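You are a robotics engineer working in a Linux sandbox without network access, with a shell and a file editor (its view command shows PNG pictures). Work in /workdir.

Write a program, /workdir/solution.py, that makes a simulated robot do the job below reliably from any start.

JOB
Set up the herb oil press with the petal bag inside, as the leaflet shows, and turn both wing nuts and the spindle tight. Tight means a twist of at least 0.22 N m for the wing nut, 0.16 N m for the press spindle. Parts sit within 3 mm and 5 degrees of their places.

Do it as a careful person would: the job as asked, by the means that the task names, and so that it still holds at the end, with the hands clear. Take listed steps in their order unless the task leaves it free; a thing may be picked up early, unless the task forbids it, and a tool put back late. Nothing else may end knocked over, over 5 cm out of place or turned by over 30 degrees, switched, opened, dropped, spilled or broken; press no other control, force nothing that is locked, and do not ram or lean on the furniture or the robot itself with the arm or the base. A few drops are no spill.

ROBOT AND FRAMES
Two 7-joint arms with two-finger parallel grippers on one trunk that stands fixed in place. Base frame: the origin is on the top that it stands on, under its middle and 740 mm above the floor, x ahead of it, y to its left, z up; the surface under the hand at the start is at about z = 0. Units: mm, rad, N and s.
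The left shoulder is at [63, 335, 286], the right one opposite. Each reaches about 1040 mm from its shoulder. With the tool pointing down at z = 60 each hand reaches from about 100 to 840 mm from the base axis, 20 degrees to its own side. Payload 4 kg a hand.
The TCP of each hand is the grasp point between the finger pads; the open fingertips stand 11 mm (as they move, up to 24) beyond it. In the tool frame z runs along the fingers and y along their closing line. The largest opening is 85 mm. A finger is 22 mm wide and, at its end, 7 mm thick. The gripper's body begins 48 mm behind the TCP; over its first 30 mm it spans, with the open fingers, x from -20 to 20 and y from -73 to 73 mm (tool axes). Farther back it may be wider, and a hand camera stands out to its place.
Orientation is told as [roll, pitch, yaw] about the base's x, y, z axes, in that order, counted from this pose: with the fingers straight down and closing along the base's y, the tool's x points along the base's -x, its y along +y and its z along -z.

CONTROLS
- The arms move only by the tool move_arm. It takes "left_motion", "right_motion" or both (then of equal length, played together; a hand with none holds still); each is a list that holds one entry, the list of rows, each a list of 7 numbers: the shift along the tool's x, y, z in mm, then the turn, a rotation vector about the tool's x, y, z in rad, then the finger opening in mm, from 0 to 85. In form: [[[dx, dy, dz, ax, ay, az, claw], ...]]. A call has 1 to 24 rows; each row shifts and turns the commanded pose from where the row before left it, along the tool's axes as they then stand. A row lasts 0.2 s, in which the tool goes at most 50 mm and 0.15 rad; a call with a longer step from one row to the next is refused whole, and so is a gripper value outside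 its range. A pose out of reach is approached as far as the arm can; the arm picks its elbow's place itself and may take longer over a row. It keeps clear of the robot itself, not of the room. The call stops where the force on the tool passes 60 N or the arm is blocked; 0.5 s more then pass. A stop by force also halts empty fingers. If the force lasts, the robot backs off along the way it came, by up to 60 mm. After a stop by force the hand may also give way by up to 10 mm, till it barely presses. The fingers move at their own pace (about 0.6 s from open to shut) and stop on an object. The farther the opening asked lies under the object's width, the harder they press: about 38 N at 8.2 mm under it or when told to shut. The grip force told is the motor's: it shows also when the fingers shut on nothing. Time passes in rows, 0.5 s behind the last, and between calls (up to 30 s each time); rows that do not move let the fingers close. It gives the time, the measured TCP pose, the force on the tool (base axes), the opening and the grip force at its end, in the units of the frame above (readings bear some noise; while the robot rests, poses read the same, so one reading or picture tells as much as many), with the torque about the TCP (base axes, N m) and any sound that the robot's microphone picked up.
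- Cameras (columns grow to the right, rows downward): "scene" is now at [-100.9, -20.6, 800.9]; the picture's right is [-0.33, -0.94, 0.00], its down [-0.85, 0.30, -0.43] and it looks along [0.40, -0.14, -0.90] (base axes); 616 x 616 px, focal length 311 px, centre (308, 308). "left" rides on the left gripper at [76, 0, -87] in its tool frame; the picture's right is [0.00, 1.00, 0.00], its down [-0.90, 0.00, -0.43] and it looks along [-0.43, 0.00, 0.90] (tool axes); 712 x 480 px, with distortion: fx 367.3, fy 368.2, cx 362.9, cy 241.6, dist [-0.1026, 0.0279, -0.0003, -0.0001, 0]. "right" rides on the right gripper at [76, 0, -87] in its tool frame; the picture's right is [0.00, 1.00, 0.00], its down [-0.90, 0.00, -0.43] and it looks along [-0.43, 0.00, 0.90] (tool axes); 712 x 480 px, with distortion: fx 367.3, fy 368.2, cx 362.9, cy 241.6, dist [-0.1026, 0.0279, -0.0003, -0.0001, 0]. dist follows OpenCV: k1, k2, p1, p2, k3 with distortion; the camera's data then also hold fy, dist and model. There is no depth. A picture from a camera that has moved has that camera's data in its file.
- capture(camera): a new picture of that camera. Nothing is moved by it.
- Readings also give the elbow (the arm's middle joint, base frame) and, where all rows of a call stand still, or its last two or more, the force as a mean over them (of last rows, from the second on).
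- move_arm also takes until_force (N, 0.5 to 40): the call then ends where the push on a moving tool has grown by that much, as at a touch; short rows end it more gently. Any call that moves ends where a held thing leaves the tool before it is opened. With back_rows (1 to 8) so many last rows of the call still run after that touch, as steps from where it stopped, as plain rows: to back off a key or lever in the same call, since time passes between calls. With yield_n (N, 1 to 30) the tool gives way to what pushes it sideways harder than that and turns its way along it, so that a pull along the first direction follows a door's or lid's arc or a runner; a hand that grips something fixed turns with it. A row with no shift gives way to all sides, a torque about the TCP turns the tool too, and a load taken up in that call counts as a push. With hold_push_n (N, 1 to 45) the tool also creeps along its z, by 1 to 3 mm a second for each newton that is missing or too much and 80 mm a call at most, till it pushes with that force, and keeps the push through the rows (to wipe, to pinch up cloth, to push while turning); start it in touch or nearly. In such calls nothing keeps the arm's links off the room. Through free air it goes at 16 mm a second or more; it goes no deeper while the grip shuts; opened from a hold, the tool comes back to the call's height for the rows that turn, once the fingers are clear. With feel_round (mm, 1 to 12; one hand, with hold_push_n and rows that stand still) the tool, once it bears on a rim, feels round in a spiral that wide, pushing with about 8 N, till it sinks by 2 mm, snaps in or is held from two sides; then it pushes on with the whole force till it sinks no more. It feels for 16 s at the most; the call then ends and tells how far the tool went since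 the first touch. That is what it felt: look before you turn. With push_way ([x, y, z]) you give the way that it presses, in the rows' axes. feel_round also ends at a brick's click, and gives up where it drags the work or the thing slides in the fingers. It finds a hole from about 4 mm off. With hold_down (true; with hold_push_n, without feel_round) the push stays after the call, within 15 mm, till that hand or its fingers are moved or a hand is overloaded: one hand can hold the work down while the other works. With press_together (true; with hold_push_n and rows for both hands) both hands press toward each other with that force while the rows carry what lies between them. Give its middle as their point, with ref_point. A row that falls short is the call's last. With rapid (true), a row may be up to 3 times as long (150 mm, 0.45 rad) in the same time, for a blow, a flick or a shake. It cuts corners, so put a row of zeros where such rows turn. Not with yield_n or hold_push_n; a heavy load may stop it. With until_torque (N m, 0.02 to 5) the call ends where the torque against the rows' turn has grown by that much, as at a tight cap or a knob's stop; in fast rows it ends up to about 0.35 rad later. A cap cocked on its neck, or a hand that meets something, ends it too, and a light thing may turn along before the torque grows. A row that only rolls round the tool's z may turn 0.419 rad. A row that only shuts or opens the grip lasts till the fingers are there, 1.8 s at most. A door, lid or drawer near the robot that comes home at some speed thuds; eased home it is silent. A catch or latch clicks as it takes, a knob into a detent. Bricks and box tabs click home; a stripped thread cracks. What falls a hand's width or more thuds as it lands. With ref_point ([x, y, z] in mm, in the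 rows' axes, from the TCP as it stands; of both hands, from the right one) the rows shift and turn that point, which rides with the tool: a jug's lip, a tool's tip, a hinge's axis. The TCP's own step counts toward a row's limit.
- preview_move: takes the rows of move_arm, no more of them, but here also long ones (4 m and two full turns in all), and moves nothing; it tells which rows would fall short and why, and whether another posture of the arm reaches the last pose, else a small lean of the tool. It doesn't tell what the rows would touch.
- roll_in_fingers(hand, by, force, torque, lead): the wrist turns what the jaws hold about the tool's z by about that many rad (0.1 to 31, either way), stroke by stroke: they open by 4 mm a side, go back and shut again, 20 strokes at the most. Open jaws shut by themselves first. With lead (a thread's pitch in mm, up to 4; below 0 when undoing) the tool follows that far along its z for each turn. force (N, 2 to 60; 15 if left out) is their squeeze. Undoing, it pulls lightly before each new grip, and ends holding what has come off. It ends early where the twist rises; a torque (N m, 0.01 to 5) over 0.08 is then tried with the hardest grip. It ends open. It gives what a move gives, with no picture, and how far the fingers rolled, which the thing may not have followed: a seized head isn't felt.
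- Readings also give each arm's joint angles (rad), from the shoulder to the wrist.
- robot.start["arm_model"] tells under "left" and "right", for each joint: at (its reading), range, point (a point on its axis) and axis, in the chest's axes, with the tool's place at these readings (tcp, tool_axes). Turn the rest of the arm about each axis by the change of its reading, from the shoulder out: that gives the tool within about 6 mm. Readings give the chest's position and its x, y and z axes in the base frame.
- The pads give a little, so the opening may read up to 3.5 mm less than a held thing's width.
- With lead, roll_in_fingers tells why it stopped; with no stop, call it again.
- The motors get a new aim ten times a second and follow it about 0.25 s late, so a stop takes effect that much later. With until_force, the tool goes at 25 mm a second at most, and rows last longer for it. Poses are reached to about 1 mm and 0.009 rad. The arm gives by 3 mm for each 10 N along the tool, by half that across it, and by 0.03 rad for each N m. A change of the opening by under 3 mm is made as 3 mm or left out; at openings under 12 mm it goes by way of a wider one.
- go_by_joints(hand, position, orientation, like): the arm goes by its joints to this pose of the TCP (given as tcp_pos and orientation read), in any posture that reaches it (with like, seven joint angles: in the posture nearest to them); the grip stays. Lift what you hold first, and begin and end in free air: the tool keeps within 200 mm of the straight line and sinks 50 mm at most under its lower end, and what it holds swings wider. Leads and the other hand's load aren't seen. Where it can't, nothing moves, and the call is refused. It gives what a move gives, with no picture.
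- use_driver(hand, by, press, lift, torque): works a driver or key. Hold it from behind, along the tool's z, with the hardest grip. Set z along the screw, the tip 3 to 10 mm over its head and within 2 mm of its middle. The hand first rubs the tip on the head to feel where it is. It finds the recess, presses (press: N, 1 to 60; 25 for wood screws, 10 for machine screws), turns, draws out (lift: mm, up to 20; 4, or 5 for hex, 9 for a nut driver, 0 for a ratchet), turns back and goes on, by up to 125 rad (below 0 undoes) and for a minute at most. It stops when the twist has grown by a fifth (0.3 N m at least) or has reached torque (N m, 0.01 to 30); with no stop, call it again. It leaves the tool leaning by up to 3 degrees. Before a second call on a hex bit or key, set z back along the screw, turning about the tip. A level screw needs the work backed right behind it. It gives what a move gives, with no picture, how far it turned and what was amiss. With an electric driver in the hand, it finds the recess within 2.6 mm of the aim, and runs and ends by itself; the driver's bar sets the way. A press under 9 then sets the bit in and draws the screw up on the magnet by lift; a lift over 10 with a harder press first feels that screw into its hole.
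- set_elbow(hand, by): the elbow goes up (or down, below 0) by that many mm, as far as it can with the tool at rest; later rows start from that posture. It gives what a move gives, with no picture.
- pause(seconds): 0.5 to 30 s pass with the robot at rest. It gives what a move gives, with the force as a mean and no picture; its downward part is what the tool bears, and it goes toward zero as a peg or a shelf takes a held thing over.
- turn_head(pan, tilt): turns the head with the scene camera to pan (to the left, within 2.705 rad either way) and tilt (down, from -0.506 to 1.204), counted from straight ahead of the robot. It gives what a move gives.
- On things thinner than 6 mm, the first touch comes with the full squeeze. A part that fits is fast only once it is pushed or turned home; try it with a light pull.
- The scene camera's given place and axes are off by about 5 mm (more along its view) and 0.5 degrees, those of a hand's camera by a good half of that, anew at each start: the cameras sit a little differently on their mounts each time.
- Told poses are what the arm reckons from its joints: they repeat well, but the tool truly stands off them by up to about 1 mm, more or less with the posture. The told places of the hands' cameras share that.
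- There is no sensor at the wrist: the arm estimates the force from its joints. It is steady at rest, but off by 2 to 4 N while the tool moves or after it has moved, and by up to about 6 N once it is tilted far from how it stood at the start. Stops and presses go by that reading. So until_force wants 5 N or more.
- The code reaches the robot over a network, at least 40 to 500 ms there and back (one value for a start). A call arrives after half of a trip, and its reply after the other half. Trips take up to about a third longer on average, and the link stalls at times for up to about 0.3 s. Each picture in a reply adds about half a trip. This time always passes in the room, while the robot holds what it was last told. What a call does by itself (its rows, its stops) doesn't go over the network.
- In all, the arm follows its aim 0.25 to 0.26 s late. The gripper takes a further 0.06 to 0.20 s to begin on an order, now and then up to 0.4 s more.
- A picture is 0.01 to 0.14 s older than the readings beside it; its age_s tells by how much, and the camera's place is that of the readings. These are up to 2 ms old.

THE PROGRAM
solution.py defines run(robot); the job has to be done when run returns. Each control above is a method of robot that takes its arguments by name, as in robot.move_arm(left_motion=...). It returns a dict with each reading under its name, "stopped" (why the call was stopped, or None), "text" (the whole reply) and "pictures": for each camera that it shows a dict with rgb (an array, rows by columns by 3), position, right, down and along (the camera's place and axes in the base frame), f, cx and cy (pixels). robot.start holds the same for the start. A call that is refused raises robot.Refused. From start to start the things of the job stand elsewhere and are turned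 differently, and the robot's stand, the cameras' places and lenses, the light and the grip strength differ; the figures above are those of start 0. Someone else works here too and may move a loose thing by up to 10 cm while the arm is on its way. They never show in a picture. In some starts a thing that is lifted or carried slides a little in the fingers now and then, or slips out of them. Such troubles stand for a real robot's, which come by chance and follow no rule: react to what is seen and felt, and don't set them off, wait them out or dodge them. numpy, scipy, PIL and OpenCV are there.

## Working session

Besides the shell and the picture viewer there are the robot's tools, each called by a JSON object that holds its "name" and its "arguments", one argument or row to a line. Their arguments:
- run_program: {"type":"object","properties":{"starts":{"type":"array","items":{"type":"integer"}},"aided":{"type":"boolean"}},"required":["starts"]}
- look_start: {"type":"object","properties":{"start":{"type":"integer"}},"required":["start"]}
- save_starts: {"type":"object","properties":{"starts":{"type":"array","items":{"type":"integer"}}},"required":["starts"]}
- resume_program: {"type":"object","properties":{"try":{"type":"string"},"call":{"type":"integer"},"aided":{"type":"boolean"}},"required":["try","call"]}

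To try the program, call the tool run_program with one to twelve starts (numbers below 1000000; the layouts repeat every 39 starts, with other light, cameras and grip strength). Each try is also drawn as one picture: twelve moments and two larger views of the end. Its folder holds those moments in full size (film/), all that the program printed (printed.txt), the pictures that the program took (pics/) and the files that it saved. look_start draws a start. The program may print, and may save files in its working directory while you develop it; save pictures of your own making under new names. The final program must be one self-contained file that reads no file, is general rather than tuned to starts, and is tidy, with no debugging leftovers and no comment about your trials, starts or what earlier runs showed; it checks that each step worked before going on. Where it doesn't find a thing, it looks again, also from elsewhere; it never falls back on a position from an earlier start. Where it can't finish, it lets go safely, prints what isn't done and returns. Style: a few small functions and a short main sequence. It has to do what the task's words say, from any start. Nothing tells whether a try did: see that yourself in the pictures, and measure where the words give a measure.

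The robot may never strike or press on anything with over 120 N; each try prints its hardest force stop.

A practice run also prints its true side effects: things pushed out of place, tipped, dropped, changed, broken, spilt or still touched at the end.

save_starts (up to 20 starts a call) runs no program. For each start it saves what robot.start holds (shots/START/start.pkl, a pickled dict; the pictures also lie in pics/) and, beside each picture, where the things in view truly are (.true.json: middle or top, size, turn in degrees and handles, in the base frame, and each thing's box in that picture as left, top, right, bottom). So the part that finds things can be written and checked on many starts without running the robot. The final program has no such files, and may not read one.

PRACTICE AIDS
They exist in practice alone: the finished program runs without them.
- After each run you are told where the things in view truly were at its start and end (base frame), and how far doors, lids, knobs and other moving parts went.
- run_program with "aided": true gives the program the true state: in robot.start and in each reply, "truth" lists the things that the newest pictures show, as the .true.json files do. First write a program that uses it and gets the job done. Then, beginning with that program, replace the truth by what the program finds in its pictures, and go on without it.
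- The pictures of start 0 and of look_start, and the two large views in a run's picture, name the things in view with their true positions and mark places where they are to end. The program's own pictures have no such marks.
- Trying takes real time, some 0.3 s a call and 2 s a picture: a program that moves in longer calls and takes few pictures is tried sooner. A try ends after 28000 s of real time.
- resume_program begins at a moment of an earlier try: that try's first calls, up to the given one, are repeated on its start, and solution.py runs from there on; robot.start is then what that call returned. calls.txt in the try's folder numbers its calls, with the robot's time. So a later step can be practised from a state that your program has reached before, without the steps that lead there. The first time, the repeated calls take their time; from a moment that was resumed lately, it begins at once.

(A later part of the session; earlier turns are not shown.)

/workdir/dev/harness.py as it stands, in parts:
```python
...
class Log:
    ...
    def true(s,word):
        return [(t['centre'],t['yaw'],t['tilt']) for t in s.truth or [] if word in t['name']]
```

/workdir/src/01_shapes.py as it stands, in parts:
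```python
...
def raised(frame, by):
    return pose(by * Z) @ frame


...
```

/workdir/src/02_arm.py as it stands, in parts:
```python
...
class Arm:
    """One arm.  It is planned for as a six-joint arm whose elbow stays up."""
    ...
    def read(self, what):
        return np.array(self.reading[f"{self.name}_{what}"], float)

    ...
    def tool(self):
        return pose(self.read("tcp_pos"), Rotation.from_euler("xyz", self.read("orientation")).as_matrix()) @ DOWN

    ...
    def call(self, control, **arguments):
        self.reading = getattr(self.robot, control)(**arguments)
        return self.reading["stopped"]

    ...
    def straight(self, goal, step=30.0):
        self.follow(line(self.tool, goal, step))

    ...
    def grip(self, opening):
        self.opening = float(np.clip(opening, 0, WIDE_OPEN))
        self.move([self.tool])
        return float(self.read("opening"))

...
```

{"name": "run_program", "arguments": {
  "starts": [35],
  "aided": true
}}

```text
start 35: the program ran to its end; ended at 211 s after 114 calls; force stops 0; side effects: press nut0 is still touched; picture: runs/011_start35/film.png
truly, at the start (base frame, mm): press base middle [238.0, -98.0, 70.0], turned -90.0 degrees; drip dish middle [212.0, 147.0, 22.0], turned -89.0 degrees; perforated cylinder middle [220.0, 247.0, 41.0], turned -89.0 degrees; petal bag middle [381.0, 135.0, 27.0], turned -176.0 degrees; wooden piston middle [418.0, 226.0, 29.0], turned -116.0 degrees; crossbar middle [273.0, -458.0, 24.0], turned 0.0 degrees; spacer sleeve middle [287.0, -416.0, 34.0], turned 109.0 degrees; spacer sleeve middle [351.0, -265.0, 34.0], turned 160.0 degrees; wing nut middle [188.0, -378.0, 21.0], turned 0.0 degrees; wing nut middle [273.0, -378.0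, 21.0], turned 0.0 degrees; press spindle middle [358.0, -338.0, 51.0], turned 180.0 degrees; press leaflet middle [525.0, -98.0, 133.0], turned -91.0 degrees; screw board middle [273.0, -378.0, 19.0], turned -90.0 degrees
truly, at the end (base frame, mm): press base middle [238.0, -98.0, 70.0], turned -90.0 degrees; drip dish middle [238.0, -98.0, 25.0], turned -105.0 degrees; perforated cylinder middle [239.0, -98.0, 48.0], turned -119.0 degrees; wooden piston middle [239.0, -98.0, 81.0], turned -177.0 degrees; crossbar middle [238.0, -99.0, 118.0], turned 90.0 degrees; spacer sleeve middle [238.0, -28.0, 86.0], turned -176.0 degrees; spacer sleeve middle [238.0, -168.0, 86.0], turned -170.0 degrees; wing nut middle [238.0, -28.0, 143.0], turned 30.0 degrees; wing nut middle [273.0, -378.0, 21.0], turned 0.0 degrees; press spindle middle [358.0, -338.0, 51.0], turned -180.0 degrees; dish board middle [271.0, 188.0, 5.0], turned -89.0 degrees; press leaflet middle [525.0, -98.0, 133.0], turned -91.0 degrees; desk fan cord middle [371.0, 653.0, 171.0]; desk fan plug middle [636.0, 610.0, 290.0], turned -90.0 degrees; screw board middle [273.0, -378.0, 19.0], turned -90.0 degrees
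the commanded pose now lies on the row's line, as far along as the tool got
  #102 t191.7 r 1  p[363.9,-476.1,40.7] o[0.0,-0.649,0.787] F[-1.1,1.2,2.2] Tz0.09 op52.0/52.0 g0.0 q[-0.8,0.8,0.3,2.3,-1.3,0.9,-0.1]   [1.6|299]
  #103 t192.9 r 3  p[344.9,-495.7,76.7] o[-0.002,-0.649,0.787] F[-0.4,0.7,-0.9] Tz-0.01 op52.0/52.0 g0.1 q[-0.8,0.7,0.4,2.2,-1.1,1.0,-0.2]   [1.8|300]
[([370.0, -470.0, 21.0], -45.0, 0), ([273.0, -378.0, 21.0], 0.0, 0)]
  #104 capture right  [1.1]
plan nut 44 6.2 ('right', 18, 34, [[-0.0, -0.0, -1.0], [0.0, -0.0, 28.28]]) 1.7
  #105 t198.3 r 15  p[369.6,-469.5,82.3] o[0.0,0.001,2.354] F[-0.1,1.1,-0.3] Tz0.1 op34.0/34.0 g0.0 q[-0.2,0.5,0.3,2.2,-0.3,0.5,-0.1]   [7.3|310]
  #106 t199.7 r 4  p[369.2,-469.4,37.0] o[0.009,0.003,2.353] F[-0.6,0.2,0.4] Tz0.07 op34.0/34.0 g0.0 q[-0.2,0.6,0.3,2.2,-0.4,0.4,-0.0]   [2.1|313]
  #107 t200.5 r 1  p[370.8,-471.2,37.3] o[0.009,0.005,2.353] F[-0.8,0.9,-0.5] Tz0.07 op34.0/34.0 g0.0 q[-0.2,0.6,0.3,2.2,-0.3,0.4,-0.0]   [2.0|315]
  #108 t201.3 r 1  p[369.7,-469.6,37.3] o[0.009,0.005,2.353] F[-0.5,0.8,-0.3] Tz0.05 op34.0/34.0 g0.1 q[-0.2,0.6,0.3,2.2,-0.4,0.4,-0.0]   [1.2|316]
  #109 t202.3 r 1  p[369.7,-469.7,37.4] o[0.009,0.005,2.353] F[-0.2,0.6,-0.1] Tz-0.01 op8.0/18.0 g20.6 q[-0.2,0.6,0.3,2.2,-0.4,0.4,-0.0]   [2.1|318]
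pick err [-0.43  0.05 -0.17]
  #110 t203.7 r 4  p[370.1,-470.0,82.4] o[0.009,0.005,2.353] F[0.1,1.1,-2.4] Tz0.02 op8.0/18.0 g20.0 q[-0.2,0.5,0.3,2.2,-0.3,0.5,-0.1]   [3.1|321]
[([370.0, -470.0, 66.0], -45.0, 0), ([273.0, -378.0, 21.0], 0.0, 0)]
  #111 t207.2 r 14  p[235.4,-29.4,196.2] o[-0.002,-0.003,-2.611] F[-1.3,0.1,-2.2] Tz-0.12 op8.0/18.0 g20.2 q[0.9,0.2,-0.2,2.0,0.1,0.9,-0.6]   [6.7|328]
  #112 t208.1 r 2  p[238.5,-27.8,173.8] o[-0.005,0.005,-2.621] F[-0.2,0.4,-0.5] Tz-0.01 op8.0/18.0 g20.2 q[0.9,0.3,-0.2,2.0,0.1,0.8,-0.6]   [2.0|330]
  #113 t208.9 r 1  p[237.1,-28.5,174.9] o[-0.005,0.005,-2.621] F[0.3,-0.3,-2.0] Tz-0.06 op8.0/18.0 g20.1 q[0.9,0.3,-0.2,2.0,0.1,0.8,-0.6]   [1.7|332]
  #114 t211.0 r 8 {'until_force': 6} p[237.9,-28.0,160.1] o[0.002,0.0,-2.622] F[0.3,0.3,-2.0] Tz-0.12 op8.0/18.0 g20.2 q[0.9,0.3,-0.2,2.0,0.1,0.8,-0.6] stopped in row 8 (right hand): the force on the tool changed by as much as was asked; the commanded pose now lies on the row's line,as far along as the tool got  [5.3|337]
lowered nut [0.3  0.16 5.65] stopped in row 8 (right hand): the force on the tool changed by as much as was asked; the commanded pose now lies on the row's line, as far along as the tool got
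```

```bash
cd /workdir && cat runs/011_start35/printed.txt | sed 's/stopped in row \([0-9]*\).*as far along as the tool got/STOP\1/; s/q\[[^]]*\]//' | cut -c1-200 | sed -n 5,200p
```

```text
plan dish 248 6.1 ('left', 4.5, 20.5, [[-0.07, 0.11, -0.99], [-35.61, -23.92, 35.38]]) 2.8
  #5 t24.8 l 12  p[176.7,120.6,87.8] o[-0.003,-0.138,2.093] F[1.6,0.1,0.1] Tz0.07 op20.5/20.8 g0.0    [6.0|24]
  #6 t26.0 l 3  p[176.4,122.9,44.0] o[0.004,-0.133,2.096] F[0.3,-1.1,1.3] Tz0.06 op20.5/20.8 g0.2    [1.5|26]
  #7 t27.0 l 1  p[176.4,123.0,44.1] o[0.005,-0.133,2.096] F[0.8,-0.6,1.5] Tz0.05 op0.0/4.3 g20.3    [1.6|27]
pick err [ 0.56 -0.17  0.21]
  #8 t28.2 l 3  p[175.8,122.9,89.9] o[0.005,-0.127,2.095] F[0.1,0.0,-2.0] Tz-0.12 op0.0/4.3 g20.3    [2.2|30]
[([211.0, 146.0, 68.0], -90.0, 0), ([271.0, 188.0, 5.0], -89.0, 0)]
  #9 t31.6 l 12  p[197.9,-112.5,76.5] o[-0.002,-0.133,1.832] F[0.8,0.5,0.1] Tz-0.19 op0.0/4.3 g20.6    [7.1|37]
  #10 t32.6 l 2  p[197.1,-111.2,56.0] o[-0.001,-0.134,1.833] F[1.0,0.4,-0.3] Tz-0.13 op0.0/4.3 g19.7    [2.2|39]
  #11 t33.4 l 1  p[197.2,-112.7,56.3] o[0.0,-0.134,1.833] F[0.9,0.7,-0.2] Tz-0.05 op0.0/4.3 g19.8    [1.5|41]
  #12 t34.2 l 1  p[197.3,-111.6,56.8] o[-0.001,-0.134,1.833] F[0.8,0.1,-0.4] Tz-0.06 op0.0/4.3 g20.4    [1.4|42]
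  #13 t36.0 l 5 {'until_force': 6} p[197.5,-111.7,47.3] o[0.004,-0.128,1.833] F[0.2,0.3,2.1] Tz-0.04 op0.0/4.3 g20.3  STOP5  [3.4|46]
lowered dish [-0.03  0.09 -0.26] STOP5
  #14 t37.0 l 1  p[197.5,-111.7,47.1] o[0.004,-0.128,1.833] F[0.3,0.3,1.8] Tz-0.03 op14.5/14.8 g0.0    [1.4|47]
  #15 t38.4 l 4  p[199.1,-117.6,92.1] o[0.004,-0.126,1.833] F[1.0,-0.7,-0.1] Tz-0.09 op14.5/14.8 g0.1    [1.9|49]
[([238.0, -98.0, 25.0], -105.0, 0), ([271.0, 188.0, 5.0], -89.0, 0)]
  #16 capture left  [0.9]
plan cylinder 300 3.0 ('left', 58, 74, [[-0.13, 0.22, -0.97], [1.97, -3.42, 61.72]]) 3.3
  #17 t45.0 l 13  p[226.9,234.9,115.1] o[0.0,-0.267,2.095] F[0.4,0.4,1.6] Tz-0.07 op74.0/74.0 g0.0    [6.1|59]
  #18 t46.4 l 4  p[222.4,243.6,69.9] o[0.0,-0.265,2.094] F[0.4,-1.0,0.2] Tz0.04 op74.0/74.0 g0.0    [1.5|61]
  #19 t47.2 l 1  p[221.1,243.6,71.2] o[-0.002,-0.264,2.094] F[0.7,-1.3,-0.3] Tz0.0 op74.0/74.0 g0.0    [0.5|61]
  #20 t48.2 l 1  p[221.3,243.4,71.3] o[-0.004,-0.264,2.095] F[0.8,-1.6,-0.2] Tz-0.02 op48.0/58.0 g21.9    [1.2|63]
pick err [ 0.08  0.56 -0.62]
  #21 t49.4 l 3  p[221.1,243.4,116.6] o[-0.004,-0.26,2.094] F[1.1,0.4,-2.9] Tz0.07 op48.0/58.0 g22.0    [1.8|64]
[([219.0, 247.0, 86.0], -89.0, 0)]
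  #22 t53.0 l 15  p[238.6,-102.7,126.7] o[0.003,-0.26,1.571] F[1.7,1.1,-0.3] Tz0.07 op48.0/58.0 g22.1    [5.1|69]
  #23 t54.0 l 2  p[237.8,-101.4,105.4] o[-0.005,-0.262,1.574] F[1.3,-0.2,1.0] Tz-0.14 op48.0/58.0 g21.3    [1.6|71]
  #24 t54.8 l 1  p[237.6,-102.5,105.2] o[-0.003,-0.26,1.574] F[1.4,-0.1,1.1] Tz-0.03 op48.0/58.0 g21.2    [1.0|72]
  #25 t57.8 l 10 {'until_force': 6} p[238.3,-102.2,78.1] o[-0.004,-0.262,1.566] F[2.2,0.2,2.7] Tz0.05 op48.0/58.0 g22.0  STOP10  [4.3|76]
lowered cylinder [ 0.57 -0.01 -0.2 ] STOP10
  #26 t59.0 l 1  p[238.3,-102.2,78.0] o[-0.004,-0.262,1.566] F[2.2,0.0,2.4] Tz0.08 op68.0/68.4 g0.0    [1.2|78]
  #27 t60.2 l 3  p[238.0,-113.3,122.2] o[-0.004,-0.262,1.566] F[2.4,0.0,-0.3] Tz-0.02 op68.0/68.4 g0.0    [1.1|79]
[([239.0, -98.0, 48.0], -119.0, 0)]
  #28 capture left  [1.0]
plan bag 238 4.2 ('left', 46, 62, [[-0.0, 0.0, -1.0], [0.0, -0.0, 41.58]]) 3.1
  #29 t65.8 l 9  p[380.6,135.3,94.4] o[0.006,-0.004,2.356] F[0.8,-0.7,1.1] Tz0.06 op62.0/62.4 g0.2    [3.9|87]
  #30 t67.0 l 3  p[381.3,135.0,50.6] o[0.0,-0.002,2.358] F[0.0,-0.5,2.0] Tz-0.12 op62.0/62.4 g0.1    [1.3|88]
  #31 t68.5 l 1  p[381.2,134.9,50.8] o[0.0,0.0,2.356] F[0.2,-0.6,2.1] Tz-0.08 op41.0/44.4 g9.0    [1.7|90]
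pick err [ 0.21 -0.07 -0.22]
  #32 t69.7 l 3  p[381.1,134.4,95.8] o[0.0,0.0,2.358] F[0.3,0.0,0.2] Tz-0.06 op41.0/44.4 g8.8    [1.8|91]
[([381.0, 135.0, 72.0], -176.0, 0)]
  #33 t72.1 l 8  p[237.4,-98.2,147.3] o[-0.005,0.0,1.831] F[2.0,-1.0,0.2] Tz0.0 op41.0/44.4 g8.8    [3.1|95]
  #34 t73.1 l 2  p[238.8,-97.3,126.1] o[-0.002,0.004,1.833] F[0.8,0.2,0.9] Tz-0.13 op41.0/44.4 g8.5    [1.7|96]
  #35 t73.9 l 1  p[237.6,-98.7,127.5] o[-0.002,0.004,1.833] F[1.4,0.9,0.1] Tz-0.13 op41.0/44.4 g8.2    [1.5|98]
  #36 t74.7 l 1  p[237.8,-97.7,126.2] o[-0.002,0.004,1.833] F[1.4,0.6,0.6] Tz-0.11 op41.0/44.4 g8.6    [1.1|99]
  #37 t76.9 l 8 {'until_force': 6} p[237.8,-98.8,103.8] o[0.005,-0.002,1.831] F[1.2,0.0,2.2] Tz-0.02 op41.0/44.4 g9.1    [2.6|101]
lowered bag [-0.48 -0.57 -3.  ] None
  #38 t77.9 l 1  p[237.8,-98.8,103.9] o[0.005,-0.002,1.831] F[1.3,0.1,2.4] Tz-0.02 op56.0/55.9 g0.0    [1.0|103]
  #39 t79.1 l 3  p[237.5,-98.6,149.1] o[0.004,-0.005,1.833] F[-1.0,-0.9,-0.7] Tz-0.06 op56.0/55.9 g0.0    [1.2|104]
[([238.0, -99.0, 40.0], 151.0, 0)]
  #40 capture left  [0.8]
plan piston 300 4.3 ('left', 20, 36, [[-0.0, 0.0, -1.0], [0.0, -0.0, 51.21]]) 3.0
  #41 t86.3 l 16  p[439.0,225.9,98.8] o[0.077,-0.288,2.871] F[1.4,-0.9,0.6] Tz-0.07 op36.0/36.0 g0.1    [6.3|114]
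  #42 t87.5 l 3  p[426.6,225.8,55.9] o[0.077,-0.286,2.869] F[-0.5,-0.8,1.6] Tz-0.06 op36.0/36.0 g0.1    [1.4|115]
  #43 t88.6 l 1  p[426.7,225.8,56.2] o[0.075,-0.286,2.869] F[-0.2,-1.0,1.8] Tz-0.1 op10.0/19.9 g20.4    [1.6|117]
pick err [ 0.37  0.11 -0.35]
  #44 t89.8 l 3  p[427.0,226.1,101.5] o[0.077,-0.284,2.87] F[0.6,1.2,-1.9] Tz-0.08 op10.0/19.9 g20.1    [1.9|119]
[([419.0, 226.0, 74.0], -116.0, 18)]
  #45 t94.5 l 16  p[238.4,-97.4,156.2] o[0.003,0.002,1.833] F[0.1,0.1,-0.4] Tz-0.06 op10.0/19.9 g20.0    [7.9|127]
  #46 t96.2 l 2  p[237.4,-98.8,134.4] o[0.003,0.002,1.833] F[1.1,0.2,0.6] Tz-0.03 op10.0/19.9 g19.7    [3.2|130]
  #47 t97.0 l 1  p[238.7,-97.5,134.8] o[0.003,0.002,1.833] F[0.7,-0.2,0.4] Tz-0.17 op10.0/19.9 g19.9    [1.3|131]
  #48 t97.8 l 1  p[238.3,-98.9,134.8] o[0.003,0.002,1.833] F[0.3,0.2,0.3] Tz-0.18 op10.0/19.6 g20.4    [1.3|133]
  #49 t100.6 l 10 {'until_force': 6} p[238.7,-98.3,109.4] o[-0.005,0.003,1.833] F[0.4,-1.0,2.3] Tz0.0 op10.0/19.6 g19.8  STOP10  [5.1|138]
lowered piston [ 0.89 -0.03  0.85] STOP10
  #50 t101.6 l 1  p[238.4,-98.2,109.4] o[-0.005,0.003,1.833] F[0.5,-1.5,1.3] Tz-0.05 op30.0/29.5 g0.1    [1.9|140]
  #51 t102.8 l 3  p[237.8,-97.7,154.6] o[-0.005,0.002,1.833] F[1.0,0.0,-0.4] Tz-0.12 op30.0/29.5 g0.0    [1.4|141]
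[([239.0, -98.0, 81.0], -177.0, 0)]
  #52 capture left  [1.0]
  #53 t107.3 l 15  p[331.6,399.3,400.9] o[0.0,-0.002,3.138] F[0.3,-1.3,1.0] Tz-0.13 op30.0/29.5 g0.1    [4.4|146]
plan sleeve 264 4.7 ('right', 18, 34, [[-0.13, -0.03, -0.99], [2.81, 0.75, 54.59]]) 3.3
  #54 t112.7 r 7  p[295.5,-414.3,108.2] o[0.002,-0.133,-2.873] F[0.8,-0.2,0.2] Tz-0.05 op34.0/33.6 g0.1    [5.5|155]
  #55 t113.9 r 3  p[290.3,-414.2,63.5] o[0.002,-0.134,-2.874] F[0.1,1.2,0.1] Tz0.01 op34.0/33.6 g0.1    [1.7|157]
  #56 t114.8 r 1  p[290.2,-415.9,63.6] o[-0.003,-0.129,-2.88] F[0.3,1.3,-1.5] Tz-0.01 op34.0/33.6 g0.1    [1.4|158]
  #57 t115.6 r 1  p[290.2,-414.8,63.5] o[-0.001,-0.129,-2.878] F[0.3,1.2,-1.4] Tz-0.03 op34.0/33.6 g0.1    [0.9|159]
  #58 t116.6 r 1  p[290.2,-414.8,63.5] o[-0.001,-0.129,-2.878] F[0.5,1.3,-1.5] Tz-0.03 op8.0/18.0 g21.7    [1.8|161]
pick err [0.4  0.06 0.04]
  #59 t117.8 r 3  p[290.2,-414.8,108.8] o[-0.001,-0.129,-2.878] F[0.8,0.3,-2.0] Tz-0.16 op8.0/18.0 g22.2    [2.5|163]
[([287.0, -416.0, 79.0], 109.0, 1), ([351.0, -265.0, 34.0], 160.0, 0)]
  #60 t121.1 r 13  p[238.3,-24.7,221.2] o[-0.002,-0.134,-1.569] F[1.0,1.7,-0.7] Tz-0.04 op8.0/18.0 g21.8    [6.7|170]
  #61 t122.1 r 2  p[238.9,-24.4,200.8] o[0.0,-0.126,-1.571] F[0.2,2.3,-0.6] Tz0.05 op8.0/18.0 g21.8    [2.3|173]
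  #62 t122.9 r 1  p[237.6,-25.5,200.5] o[0.0,-0.126,-1.571] F[0.6,1.9,-0.4] Tz0.02 op8.0/18.0 g22.0    [1.4|174]
  #63 t127.4 r 18 {'until_force': 6} p[237.6,-24.2,114.8] o[0.002,-0.133,-1.571] F[0.1,0.0,-0.1] Tz-0.08 op8.0/18.0 g21.6  STOP18  [9.1|183]
lowered sleeve [-0.29  0.39 -1.69] STOP18
  #64 t128.4 r 1  p[237.5,-24.2,114.7] o[0.002,-0.133,-1.571] F[0.1,0.0,-0.6] Tz-0.09 op28.0/28.1 g0.0    [1.6|185]
  #65 t129.6 r 3  p[238.3,-17.7,159.6] o[0.004,-0.131,-1.573] F[0.2,0.1,-1.4] Tz-0.06 op28.0/28.1 g0.0    [1.6|186]
[([238.0, -28.0, 86.0], -176.0, 0), ([351.0, -265.0, 34.0], 160.0, 0)]
  #66 capture right  [1.2]
plan sleeve 269 3.9 ('right', 18, 34, [[-0.09, -0.09, -0.99], [1.87, 1.87, 52.61]]) 2.7
  #67 t135.1 r 10  p[355.8,-260.0,106.4] o[0.002,-0.136,-2.361] F[0.8,1.4,-1.0] Tz-0.02 op34.0/34.0 g0.1    [5.4|196]
  #68 t136.3 r 3  p[353.0,-262.8,61.9] o[-0.003,-0.129,-2.351] F[0.6,1.3,-0.3] Tz-0.03 op34.0/34.0 g0.0    [1.5|197]
  #69 t137.5 r 1  p[353.1,-262.7,61.9] o[-0.004,-0.127,-2.351] F[1.1,1.3,-0.2] Tz0.0 op8.0/18.0 g21.0    [2.1|199]
pick err [ 0.42 -0.14 -0.35]
  #70 t138.9 r 4  p[353.0,-262.8,106.6] o[-0.004,-0.127,-2.351] F[1.0,0.3,-3.1] Tz-0.1 op8.0/18.0 g20.6    [2.5|202]
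[([238.0, -28.0, 86.0], -176.0, 0), ([351.0, -265.0, 79.0], 160.0, 1)]
  #71 t140.9 r 6  p[239.3,-164.6,219.8] o[-0.002,-0.132,-1.833] F[1.0,0.7,-1.3] Tz-0.1 op8.0/18.0 g20.5    [3.1|205]
  #72 t141.8 r 2  p[238.0,-164.2,198.3] o[-0.002,-0.135,-1.834] F[-0.6,1.3,-1.5] Tz0.02 op8.0/18.0 g20.4    [1.5|206]
  #73 t142.6 r 1  p[240.0,-165.6,199.8] o[-0.002,-0.133,-1.834] F[-0.4,0.7,-1.6] Tz0.03 op8.0/18.0 g20.9    [1.7|208]
  #74 t143.4 r 1  p[238.9,-165.4,198.5] o[-0.002,-0.133,-1.834] F[-0.2,0.6,-1.1] Tz-0.09 op8.0/18.0 g20.2    [1.4|209]
  #75 t147.9 r 18 {'until_force': 6} p[239.0,-164.3,113.1] o[0.005,-0.127,-1.834] F[1.6,0.9,-0.3] Tz0.01 op8.0/18.0 g20.5  STOP18  [9.8|219]
lowered sleeve [ 0.5   0.83 -1.81] STOP18
  #76 t148.9 r 1  p[238.9,-164.3,113.1] o[0.005,-0.127,-1.834] F[1.4,1.6,-1.0] Tz0.01 op28.0/28.1 g0.0    [2.0|221]
  #77 t150.3 r 4  p[240.3,-158.4,158.0] o[0.005,-0.127,-1.834] F[0.0,1.1,-1.2] Tz0.02 op28.0/28.1 g0.0    [1.8|223]
[([238.0, -28.0, 86.0], -176.0, 0), ([238.0, -168.0, 86.0], -170.0, 0)]
  #78 capture right  [1.1]
plan crossbar 256 3.9 ('right', 30, 46, [[-0.13, -0.0, -0.99], [2.55, 0.0, 23.65]]) 0.8
  #79 t155.0 r 15  p[281.6,-458.8,86.0] o[0.002,-0.133,3.14] F[0.7,-0.4,-0.1] Tz-0.19 op46.0/46.0 g0.1    [5.7|230]
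  #80 t156.3 r 4  p[276.1,-456.6,40.9] o[0.002,-0.131,3.142] F[-0.6,0.9,-1.0] Tz0.01 op46.0/46.0 g0.2    [2.0|232]
  #81 t157.1 r 1  p[275.6,-458.3,41.1] o[0.002,-0.129,3.14] F[-0.2,1.0,-1.2] Tz0.07 op46.0/46.0 g0.1    [1.5|234]
  #82 t158.3 r 1  p[275.7,-458.3,41.0] o[0.002,-0.129,3.141] F[0.0,1.1,-1.2] Tz0.08 op20.0/30.0 g22.6    [2.2|236]
pick err [ 0.1   0.3  -0.36]
  #83 t159.5 r 3  p[274.8,-457.9,85.7] o[0.002,-0.129,3.141] F[0.5,0.4,-5.1] Tz-0.03 op20.0/30.0 g22.4    [2.6|239]
[([272.0, -458.0, 69.0], 0.0, 0)]
  #84 t163.2 r 14  p[236.8,-95.5,191.9] o[0.002,-0.127,-1.569] F[-0.2,0.9,-3.1] Tz0.07 op20.0/30.0 g22.9    [7.2|246]
  #85 t164.2 r 2  p[238.9,-95.5,169.5] o[0.0,-0.131,-1.569] F[-0.3,0.2,-2.8] Tz-0.07 op20.0/30.0 g21.7    [1.8|248]
  #86 t164.9 r 1  p[237.6,-95.4,169.1] o[0.0,-0.131,-1.569] F[-0.1,0.7,-3.0] Tz-0.1 op20.0/30.0 g22.7    [1.4|249]
  #87 t165.7 r 1  p[237.6,-95.7,170.9] o[0.0,-0.131,-1.569] F[0.4,0.6,-2.9] Tz0.03 op20.0/30.0 g22.1    [1.7|251]
  #88 t169.2 r 13 {'until_force': 6} p[238.1,-95.9,134.8] o[0.0,-0.131,-1.569] F[-1.4,1.4,-3.1] Tz-0.04 op20.0/30.0 g22.5  STOP13  [8.5|259]
lowered crossbar [ 0.1 -0.6 -1.2] STOP13
  #89 t170.4 r 1  p[238.2,-95.9,135.0] o[0.0,-0.131,-1.569] F[-1.3,1.4,-1.0] Tz-0.06 op40.0/39.6 g0.0    [2.7|262]
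  #90 t171.8 r 4  p[237.8,-89.6,179.9] o[0.002,-0.131,-1.569] F[0.0,0.6,-1.6] Tz-0.02 op40.0/39.6 g0.2    [1.9|264]
[([238.0, -99.0, 118.0], 90.0, 0)]
  #91 capture right  [1.3]
plan nut 56 8.7 ('right', 42, 58, [[0.0, 0.61, -0.79], [-0.0, -8.64, 31.26]]) 1.7
  #92 t179.1 r 24  p[193.4,-409.9,192.3] o[-0.021,-0.628,1.705] F[-0.2,0.6,-0.9] Tz-0.02 op58.0/57.6 g0.1    [8.3|275]
  #93 t180.7 r 4  p[186.9,-414.4,75.5] o[0.002,-0.658,1.574] F[0.5,1.7,-0.3] Tz0.15 op58.0/57.6 g0.0    [2.3|278]
  #94 t181.8 r 3  p[188.5,-386.4,40.5] o[0.005,-0.651,1.566] F[1.0,0.4,-0.5] Tz0.17 op58.0/57.6 g0.0    [1.5|279]
  #95 t183.1 r 1  p[188.4,-386.7,40.8] o[0.005,-0.649,1.566] F[0.9,0.1,-0.5] Tz0.16 op32.0/42.0 g21.5    [2.0|281]
pick err [-0.28 -0.4  -0.46]
  #96 t184.2 r 3  p[188.2,-386.8,84.9] o[0.007,-0.649,1.566] F[0.3,0.7,-2.2] Tz0.11 op32.0/42.0 g21.6    [2.4|284]
[([188.0, -378.0, 65.0], 0.0, 0), ([273.0, -378.0, 21.0], 0.0, 0)]
  #97 t186.5 r 8  p[364.0,-475.9,69.7] o[-0.003,-0.661,0.787] F[-0.3,0.7,-0.7] Tz0.01 op32.0/42.0 g21.0    [4.4|288]
  #98 t187.7 r 2  p[363.4,-475.5,45.5] o[0.005,-0.656,0.782] F[-0.2,1.0,-0.2] Tz-0.1 op32.0/42.0 g21.4    [2.3|290]
  #99 t188.4 r 1  p[364.3,-477.6,47.2] o[0.005,-0.655,0.784] F[-0.7,1.3,-1.3] Tz-0.07 op32.0/42.0 g21.4    [1.5|292]
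  #100 t189.2 r 1  p[364.7,-476.7,47.2] o[0.005,-0.655,0.784] F[-0.1,1.2,-1.2] Tz0.02 op32.0/42.0 g21.1    [1.7|294]
  #101 t190.8 r 4 {'until_force': 6} p[363.9,-476.1,40.8] o[-0.002,-0.649,0.787] F[-1.1,1.1,2.7] Tz0.09 op32.0/42.0 g21.6  STOP4  [3.4|297]
lowered nut [-0.04 -0.11 -0.05] STOP4
  #102 t191.7 r 1  p[363.9,-476.1,40.7] o[0.0,-0.649,0.787] F[-1.1,1.2,2.2] Tz0.09 op52.0/52.0 g0.0    [1.6|299]
  #103 t192.9 r 3  p[344.9,-495.7,76.7] o[-0.002,-0.649,0.787] F[-0.4,0.7,-0.9] Tz-0.01 op52.0/52.0 g0.1    [1.8|300]
[([370.0, -470.0, 21.0], -45.0, 0), ([273.0, -378.0, 21.0], 0.0, 0)]
  #104 capture right  [1.1]
plan nut 44 6.2 ('right', 18, 34, [[-0.0, -0.0, -1.0], [0.0, -0.0, 28.28]]) 1.7
  #105 t198.3 r 15  p[369.6,-469.5,82.3] o[0.0,0.001,2.354] F[-0.1,1.1,-0.3] Tz0.1 op34.0/34.0 g0.0    [7.3|310]
  #106 t199.7 r 4  p[369.2,-469.4,37.0] o[0.009,0.003,2.353] F[-0.6,0.2,0.4] Tz0.07 op34.0/34.0 g0.0    [2.1|313]
  #107 t200.5 r 1  p[370.8,-471.2,37.3] o[0.009,0.005,2.353] F[-0.8,0.9,-0.5] Tz0.07 op34.0/34.0 g0.0    [2.0|315]
  #108 t201.3 r 1  p[369.7,-469.6,37.3] o[0.009,0.005,2.353] F[-0.5,0.8,-0.3] Tz0.05 op34.0/34.0 g0.1    [1.2|316]
  #109 t202.3 r 1  p[369.7,-469.7,37.4] o[0.009,0.005,2.353] F[-0.2,0.6,-0.1] Tz-0.01 op8.0/18.0 g20.6    [2.1|318]
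pick err [-0.43  0.05 -0.17]
  #110 t203.7 r 4  p[370.1,-470.0,82.4] o[0.009,0.005,2.353] F[0.1,1.1,-2.4] Tz0.02 op8.0/18.0 g20.0    [3.1|321]
[([370.0, -470.0, 66.0], -45.0, 0), ([273.0, -378.0, 21.0], 0.0, 0)]
  #111 t207.2 r 14  p[235.4,-29.4,196.2] o[-0.002,-0.003,-2.611] F[-1.3,0.1,-2.2] Tz-0.12 op8.0/18.0 g20.2    [6.7|328]
  #112 t208.1 r 2  p[238.5,-27.8,173.8] o[-0.005,0.005,-2.621] F[-0.2,0.4,-0.5] Tz-0.01 op8.0/18.0 g20.2    [2.0|330]
  #113 t208.9 r 1  p[237.1,-28.5,174.9] o[-0.005,0.005,-2.621] F[0.3,-0.3,-2.0] Tz-0.06 op8.0/18.0 g20.1    [1.7|332]
  #114 t211.0 r 8 {'until_force': 6} p[237.9,-28.0,160.1] o[0.002,0.0,-2.622] F[0.3,0.3,-2.0] Tz-0.12 op8.0/18.0 g20.2  STOP8  [5.3|337]
lowered nut [0.3  0.16 5.65] STOP8
```

```bash
cd /workdir
cat > dev/exp3.py <<'E'
import sys; sys.path.insert(0,'/workdir/dev')
from harness import Log
import pickle
def run(robot):
    np.set_printoptions(precision=2,suppress=True,linewidth=200)
    s0=pickle.load(open('/workdir/shots/35/start.pkl','rb')); robot=Log(robot); robot.start={**s0,**robot.start}
    arm=Arm(robot,'right'); arm.opening=8
    def roll(angle,**how):
        n=int(np.ceil(abs(angle)/0.41)); return arm.call('move_arm',right_motion=[[[0,0,0,0,0,angle/n,arm.opening]]*n],**how)
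    st=roll(2.4,hold_push_n=5,until_torque=0.3); print(robot.true('nut'))
    for i in range(7):
        if st: break
        arm.grip(52); roll(-np.pi*2); arm.grip(0)
        st=roll(2*np.pi,hold_push_n=5,until_torque=0.3); print(robot.true('nut'),robot.true('base'))
    print(arm.reading['text'])
    robot.pause(seconds=1); robot.capture(camera='right')
    arm.grip(52); arm.straight(raised(arm.tool,60)); robot.capture(camera='right')
E
cat src/01_shapes.py src/02_arm.py src/04_plan.py dev/exp3.py > solution.py
```

```text
(no output)
```

{"name": "resume_program", "arguments": {
  "try": "011_start35",
  "call": 114,
  "aided": true
}}

```text
start 35: the program ran to its end; ended at 277 s after 18 calls; force stops 0; side effects: none; picture: runs/012_start35/film.png
truly, at the start (base frame, mm): press base middle [238.0, -98.0, 70.0], turned -90.0 degrees; drip dish middle [212.0, 147.0, 22.0], turned -89.0 degrees; perforated cylinder middle [220.0, 247.0, 41.0], turned -89.0 degrees; petal bag middle [381.0, 135.0, 27.0], turned -176.0 degrees; wooden piston middle [418.0, 226.0, 29.0], turned -116.0 degrees; crossbar middle [273.0, -458.0, 24.0], turned 0.0 degrees; spacer sleeve middle [287.0, -416.0, 34.0], turned 109.0 degrees; spacer sleeve middle [351.0, -265.0, 34.0], turned 160.0 degrees; wing nut middle [188.0, -378.0, 21.0], turned 0.0 degrees; wing nut middle [273.0, -378.0, 21.0], turned 0.0 degrees; press spindle middle [358.0, -338.0, 51.0], turned 180.0 degrees; press leaflet middle [525.0, -98.0, 133.0], turned -91.0 degrees; screw board middle [273.0, -378.0, 19.0], turned -90.0 degrees
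truly, at the end (base frame, mm): press base middle [238.0, -98.0, 70.0], turned -90.0 degrees; drip dish middle [238.0, -98.0, 25.0], turned -105.0 degrees; perforated cylinder middle [239.0, -98.0, 48.0], turned -119.0 degrees; petal bag middle [238.0, -99.0, 40.0], turned 152.0 degrees; wooden piston middle [239.0, -98.0, 81.0], turned -177.0 degrees; crossbar middle [239.0, -98.0, 118.0], turned 90.0 degrees; spacer sleeve middle [238.0, -28.0, 86.0], turned -176.0 degrees; spacer sleeve middle [238.0, -167.0, 86.0], turned -170.0 degrees; wing nut middle [238.0, -28.0, 140.0], turned 119.0 degrees; wing nut middle [273.0, -378.0, 21.0], turned 0.0 degrees; press spindle middle [358.0, -338.0, 51.0], turned -180.0 degrees; dish board middle [271.0, 188.0, 5.0], turned -89.0 degrees; press leaflet middle [525.0, -98.0, 133.0], turned -91.0 degrees; desk fan cord middle [371.0, 653.0, 171.0]; desk fan plug middle [636.0, 610.0, 290.0], turned -90.0 degrees; screw board middle [273.0, -378.0, 19.0], turned -90.0 degrees
_push_n': 5,'until_torque': 0.3} p[237.9,-28.6,148.9] o[-0.005,0.002,1.269] F[-2.2,-0.4,5.8] Tz-0.03 op0.0/17.2 g22.7 q[1.0,0.3,-0.0,2.1,0.0,0.8,-2.9]   [25.5|95]
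[([238.0, -28.0, 141.0], -91.0, 0), ([273.0, -378.0, 21.0], 0.0, 0)] [([238.0, -98.0, 70.0], -90.0, 0)]
  #10 t257.6 r 1  p[237.9,-28.6,148.8] o[-0.005,0.002,1.269] F[-1.0,1.3,-0.8] Tz-0.06 op52.0/52.4 g0.0 q[1.0,0.3,-0.0,2.1,0.0,0.8,-2.9]   [3.7|99]
  #11 t263.6 r 16  p[237.6,-28.0,146.5] o[0.003,0.007,1.265] F[-1.2,1.2,-0.2] Tz0.11 op52.0/52.4 g0.1 q[0.2,1.2,-1.8,2.0,1.1,1.6,2.1]   [5.4|104]
  #12 t265.3 r 1  p[238.1,-27.6,149.0] o[-0.005,0.004,1.266] F[0.2,2.9,2.7] Tz-0.09 op0.0/17.2 g20.8 q[0.2,1.2,-1.8,2.0,1.1,1.6,2.1]   [4.0|108]
  #13 t272.4 r 16 {'hold_push_n': 5,'until_torque': 0.3} p[238.1,-27.6,148.9] o[0.0,0.0,-1.372] F[-1.1,1.1,-0.5] Tz0.0 op0.0/17.6 g21.1 q[0.2,0.7,-1.2,2.0,0.7,1.0,-0.0] stopped in row 8 (right hand): the torque grew by the amount asked; the commanded pose is now the measured one  [25.1|133]
[([238.0, -28.0, 140.0], 119.0, 0), ([273.0, -378.0, 21.0], 0.0, 0)] [([238.0, -98.0, 70.0], -90.0, 0)]
time_s: 272.4
left_tcp_pos: [331.7, 399.4, 400.8]
left_orientation: [0.0, -0.002, 3.138]
left_force: [0.4, -1.4, 0.8]
left_torque: [0.02, -0.01, -0.19]
left_opening: 29.5
left_grasp_force: 0.0
left_joint angles: [-0.354, -0.077, -0.089, 1.632, -0.007, 1.588, 0.269]
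left_elbow: [27.0, 324.0, 704.9]
right_tcp_pos: [238.1, -27.6, 148.9]
right_orientation: [0.0, 0.0, -1.372]
right_force: [-1.1, 1.1, -0.5]
right_torque: [-0.14, -0.27, 0.0]
right_opening: 17.6
right_grasp_force: 21.1
right_joint angles: [0.211, 0.656, -1.225, 2.028, 0.747, 1.005, -0.047]
right_elbow: [308.9, -285.9, 623.1]
right joints allow a turn about the tool's z of: [4.712, -3.665]
chest position: [-0.1, -0.0, 285.8]
chest axes: [[1.0, 0.0, 0.0], [0.0, 1.0, 0.0], [0.0, 0.0, 1.0]]
head pan, tilt: [-0.164, 1.087]
stopped in row 8 (right hand): the torque grew by the amount asked; the commanded pose is now the measured one
  #14 t274.0 r pause {'seconds': 1} p[238.1,-27.6,148.9] o[0.0,0.0,-1.372] F[-0.9,1.1,-0.9] Tz0.0 op/17.6 g20.8 q[0.2,0.7,-1.2,2.0,0.7,1.0,-0.0]   [4.6|138]
  #15 capture right  [1.1]
  #16 t275.4 r 1  p[238.1,-27.6,148.9] o[0.0,0.0,-1.372] F[-0.9,0.9,-1.2] Tz0.0 op52.0/52.4 g0.0 q[0.2,0.7,-1.2,2.0,0.7,1.0,-0.0]   [2.0|141]
  #17 t276.4 r 2  p[237.9,-27.6,209.4] o[0.002,0.003,-1.374] F[-1.0,0.7,-1.9] Tz-0.06 op52.0/52.4 g0.1 q[0.1,0.6,-1.4,1.9,0.6,1.2,0.1]   [0.6|142]
  #18 capture right  [0.9]
```

```bash
cd /workdir && cat > pr.sh <<'E'
#!/bin/bash
# pr.sh run [width]
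cat runs/$1*/printed.txt | sed 's/stopped in row \([0-9]*\).*force on the tool changed.*as far along as the tool got/STOP\1/' | cut -c1-${2:-260}
E
chmod +x pr.sh; ./pr.sh 012 420
```

```text
  #1 t217.6 r 6 {'hold_push_n': 5,'until_torque': 0.3} p[238.2,-27.3,158.9] o[-0.002,0.0,1.265] F[-0.6,1.8,7.1] Tz0.02 op8/18.0 g20.4 q[1.3,0.3,0.3,2.0,-0.1,0.8,-2.8]   [19.6|20]
[([238.0, -28.0, 143.0], -105.0, 0), ([273.0, -378.0, 21.0], 0.0, 0)]
  #2 t219.4 r 1  p[238.3,-27.2,158.9] o[-0.004,0.002,1.265] F[0.5,1.7,0.0] Tz-0.01 op52.0/52.0 g0.1 q[1.3,0.3,0.3,2.0,-0.1,0.8,-2.8]   [3.1|23]
  #3 t225.4 r 16  p[237.8,-28.8,156.0] o[-0.003,0.004,1.269] F[-1.7,1.0,-1.2] Tz0.06 op52.0/52.0 g0.1 q[0.2,1.1,-1.7,2.0,1.1,1.4,2.2]   [6.6|29]
  #4 t226.8 r 1  p[237.8,-28.5,156.1] o[-0.006,0.002,1.267] F[-2.0,1.4,-0.6] Tz0.03 op0.0/18.0 g23.0 q[0.2,1.1,-1.7,2.0,1.1,1.4,2.2]   [2.6|32]
  #5 t236.8 r 16 {'hold_push_n': 5,'until_torque': 0.3} p[238.0,-28.0,153.5] o[-0.002,0.0,1.262] F[-1.0,2.0,1.4] Tz0.02 op0.0/17.2 g23.3 q[1.0,0.3,-0.0,2.0,0.0,0.8,-2.9]   [29.3|61]
[([238.0, -28.0, 142.0], -93.0, 0), ([273.0, -378.0, 21.0], 0.0, 0)] [([238.0, -98.0, 70.0], -90.0, 0)]
  #6 t238.4 r 1  p[238.0,-28.0,153.5] o[-0.002,0.002,1.262] F[-0.1,1.4,-2.8] Tz-0.01 op52.0/51.6 g0.1 q[1.0,0.3,-0.0,2.0,0.0,0.8,-2.9]   [1.8|63]
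  #7 t244.4 r 16  p[238.0,-28.4,150.8] o[0.004,0.002,1.269] F[-0.9,0.7,-2.1] Tz-0.08 op52.0/51.6 g0.1 q[0.2,1.1,-1.7,2.0,1.1,1.4,2.2]   [4.9|68]
  #8 t245.8 r 1  p[237.7,-28.7,150.5] o[-0.005,0.002,1.269] F[-0.8,1.4,-1.8] Tz0.01 op0.0/17.2 g22.6 q[0.2,1.1,-1.7,2.0,1.1,1.4,2.2]   [1.7|70]
  #9 t255.8 r 16 {'hold_push_n': 5,'until_torque': 0.3} p[237.9,-28.6,148.9] o[-0.005,0.002,1.269] F[-2.2,-0.4,5.8] Tz-0.03 op0.0/17.2 g22.7 q[1.0,0.3,-0.0,2.1,0.0,0.8,-2.9]   [25.5|95]
[([238.0, -28.0, 141.0], -91.0, 0), ([273.0, -378.0, 21.0], 0.0, 0)] [([238.0, -98.0, 70.0], -90.0, 0)]
  #10 t257.6 r 1  p[237.9,-28.6,148.8] o[-0.005,0.002,1.269] F[-1.0,1.3,-0.8] Tz-0.06 op52.0/52.4 g0.0 q[1.0,0.3,-0.0,2.1,0.0,0.8,-2.9]   [3.7|99]
  #11 t263.6 r 16  p[237.6,-28.0,146.5] o[0.003,0.007,1.265] F[-1.2,1.2,-0.2] Tz0.11 op52.0/52.4 g0.1 q[0.2,1.2,-1.8,2.0,1.1,1.6,2.1]   [5.4|104]
  #12 t265.3 r 1  p[238.1,-27.6,149.0] o[-0.005,0.004,1.266] F[0.2,2.9,2.7] Tz-0.09 op0.0/17.2 g20.8 q[0.2,1.2,-1.8,2.0,1.1,1.6,2.1]   [4.0|108]
  #13 t272.4 r 16 {'hold_push_n': 5,'until_torque': 0.3} p[238.1,-27.6,148.9] o[0.0,0.0,-1.372] F[-1.1,1.1,-0.5] Tz0.0 op0.0/17.6 g21.1 q[0.2,0.7,-1.2,2.0,0.7,1.0,-0.0] stopped in row 8 (right hand): the torque grew by the amount asked; the commanded pose is now the measured one  [25.1|133]
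[([238.0, -28.0, 140.0], 119.0, 0), ([273.0, -378.0, 21.0], 0.0, 0)] [([238.0, -98.0, 70.0], -90.0, 0)]
time_s: 272.4
left_tcp_pos: [331.7, 399.4, 400.8]
left_orientation: [0.0, -0.002, 3.138]
left_force: [0.4, -1.4, 0.8]
left_torque: [0.02, -0.01, -0.19]
left_opening: 29.5
left_grasp_force: 0.0
left_joint angles: [-0.354, -0.077, -0.089, 1.632, -0.007, 1.588, 0.269]
left_elbow: [27.0, 324.0, 704.9]
right_tcp_pos: [238.1, -27.6, 148.9]
right_orientation: [0.0, 0.0, -1.372]
right_force: [-1.1, 1.1, -0.5]
right_torque: [-0.14, -0.27, 0.0]
right_opening: 17.6
right_grasp_force: 21.1
right_joint angles: [0.211, 0.656, -1.225, 2.028, 0.747, 1.005, -0.047]
right_elbow: [308.9, -285.9, 623.1]
right joints allow a turn about the tool's z of: [4.712, -3.665]
chest position: [-0.1, -0.0, 285.8]
chest axes: [[1.0, 0.0, 0.0], [0.0, 1.0, 0.0], [0.0, 0.0, 1.0]]
head pan, tilt: [-0.164, 1.087]
stopped in row 8 (right hand): the torque grew by the amount asked; the commanded pose is now the measured one
  #14 t274.0 r pause {'seconds': 1} p[238.1,-27.6,148.9] o[0.0,0.0,-1.372] F[-0.9,1.1,-0.9] Tz0.0 op/17.6 g20.8 q[0.2,0.7,-1.2,2.0,0.7,1.0,-0.0]   [4.6|138]
  #15 capture right  [1.1]
  #16 t275.4 r 1  p[238.1,-27.6,148.9] o[0.0,0.0,-1.372] F[-0.9,0.9,-1.2] Tz0.0 op52.0/52.4 g0.0 q[0.2,0.7,-1.2,2.0,0.7,1.0,-0.0]   [2.0|141]
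  #17 t276.4 r 2  p[237.9,-27.6,209.4] o[0.002,0.003,-1.374] F[-1.0,0.7,-1.9] Tz-0.06 op52.0/52.4 g0.1 q[0.1,0.6,-1.4,1.9,0.6,1.2,0.1]   [0.6|142]
  #18 capture right  [0.9]
```

```bash
cd /workdir && cat > dev/exp3.py <<'E'
import sys; sys.path.insert(0,'/workdir/dev')
from harness import Log
import pickle
def run(robot):
    np.set_printoptions(precision=2,suppress=True,linewidth=200)
    s0=pickle.load(open('/workdir/shots/35/start.pkl','rb')); robot=Log(robot); robot.start={**s0,**robot.start}
    arm=Arm(robot,'right'); arm.opening=0
    def rolls(angle,op,step=0.41,shift=(0,0,0)):
        n=int(np.ceil(abs(angle)/step)); return [[0,0,0,0,0,angle/n,op]]*n
    z=arm.tool[2,3]; xy=arm.tool[:2,3].copy()
    st=arm.call('move_arm',right_motion=[[[0,0,1.5,0,0,0,0]]+rolls(1.0,0)],until_torque=0.15); print(robot.true('nut'))
    for i in range(16):
        z=max(z-0.625,151.5)
        d=arm.tool[:3,:3].T@np.round(np.r_[xy,z]-arm.tool[:3,3])
        arm.call('move_arm',right_motion=[[[0,0,0,0,0,0,50]]+rolls(-np.pi,50)+[[-d[0],-d[1],d[2],0,0,0,50],[0,0,0,0,0,0,0]]])
        st=arm.call('move_arm',right_motion=[rolls(np.pi,0)],until_torque=0.15); print(robot.true('nut')[0])
        if st: break
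    for i in range(10):
        arm.call('move_arm',right_motion=[rolls(0.08,0)]); print(robot.true('nut')[0],robot.true('base'),robot.true('crossbar'),arm.read('torque'))
        if abs(arm.read('torque')[2])>0.45: break
    print(arm.reading['text'])
    robot.capture(camera='right')
    arm.grip(52); arm.straight(raised(arm.tool,60)); robot.capture(camera='right')
E
cat src/01_shapes.py src/02_arm.py src/04_plan.py dev/exp3.py > solution.py
```

```text
(no output)
```

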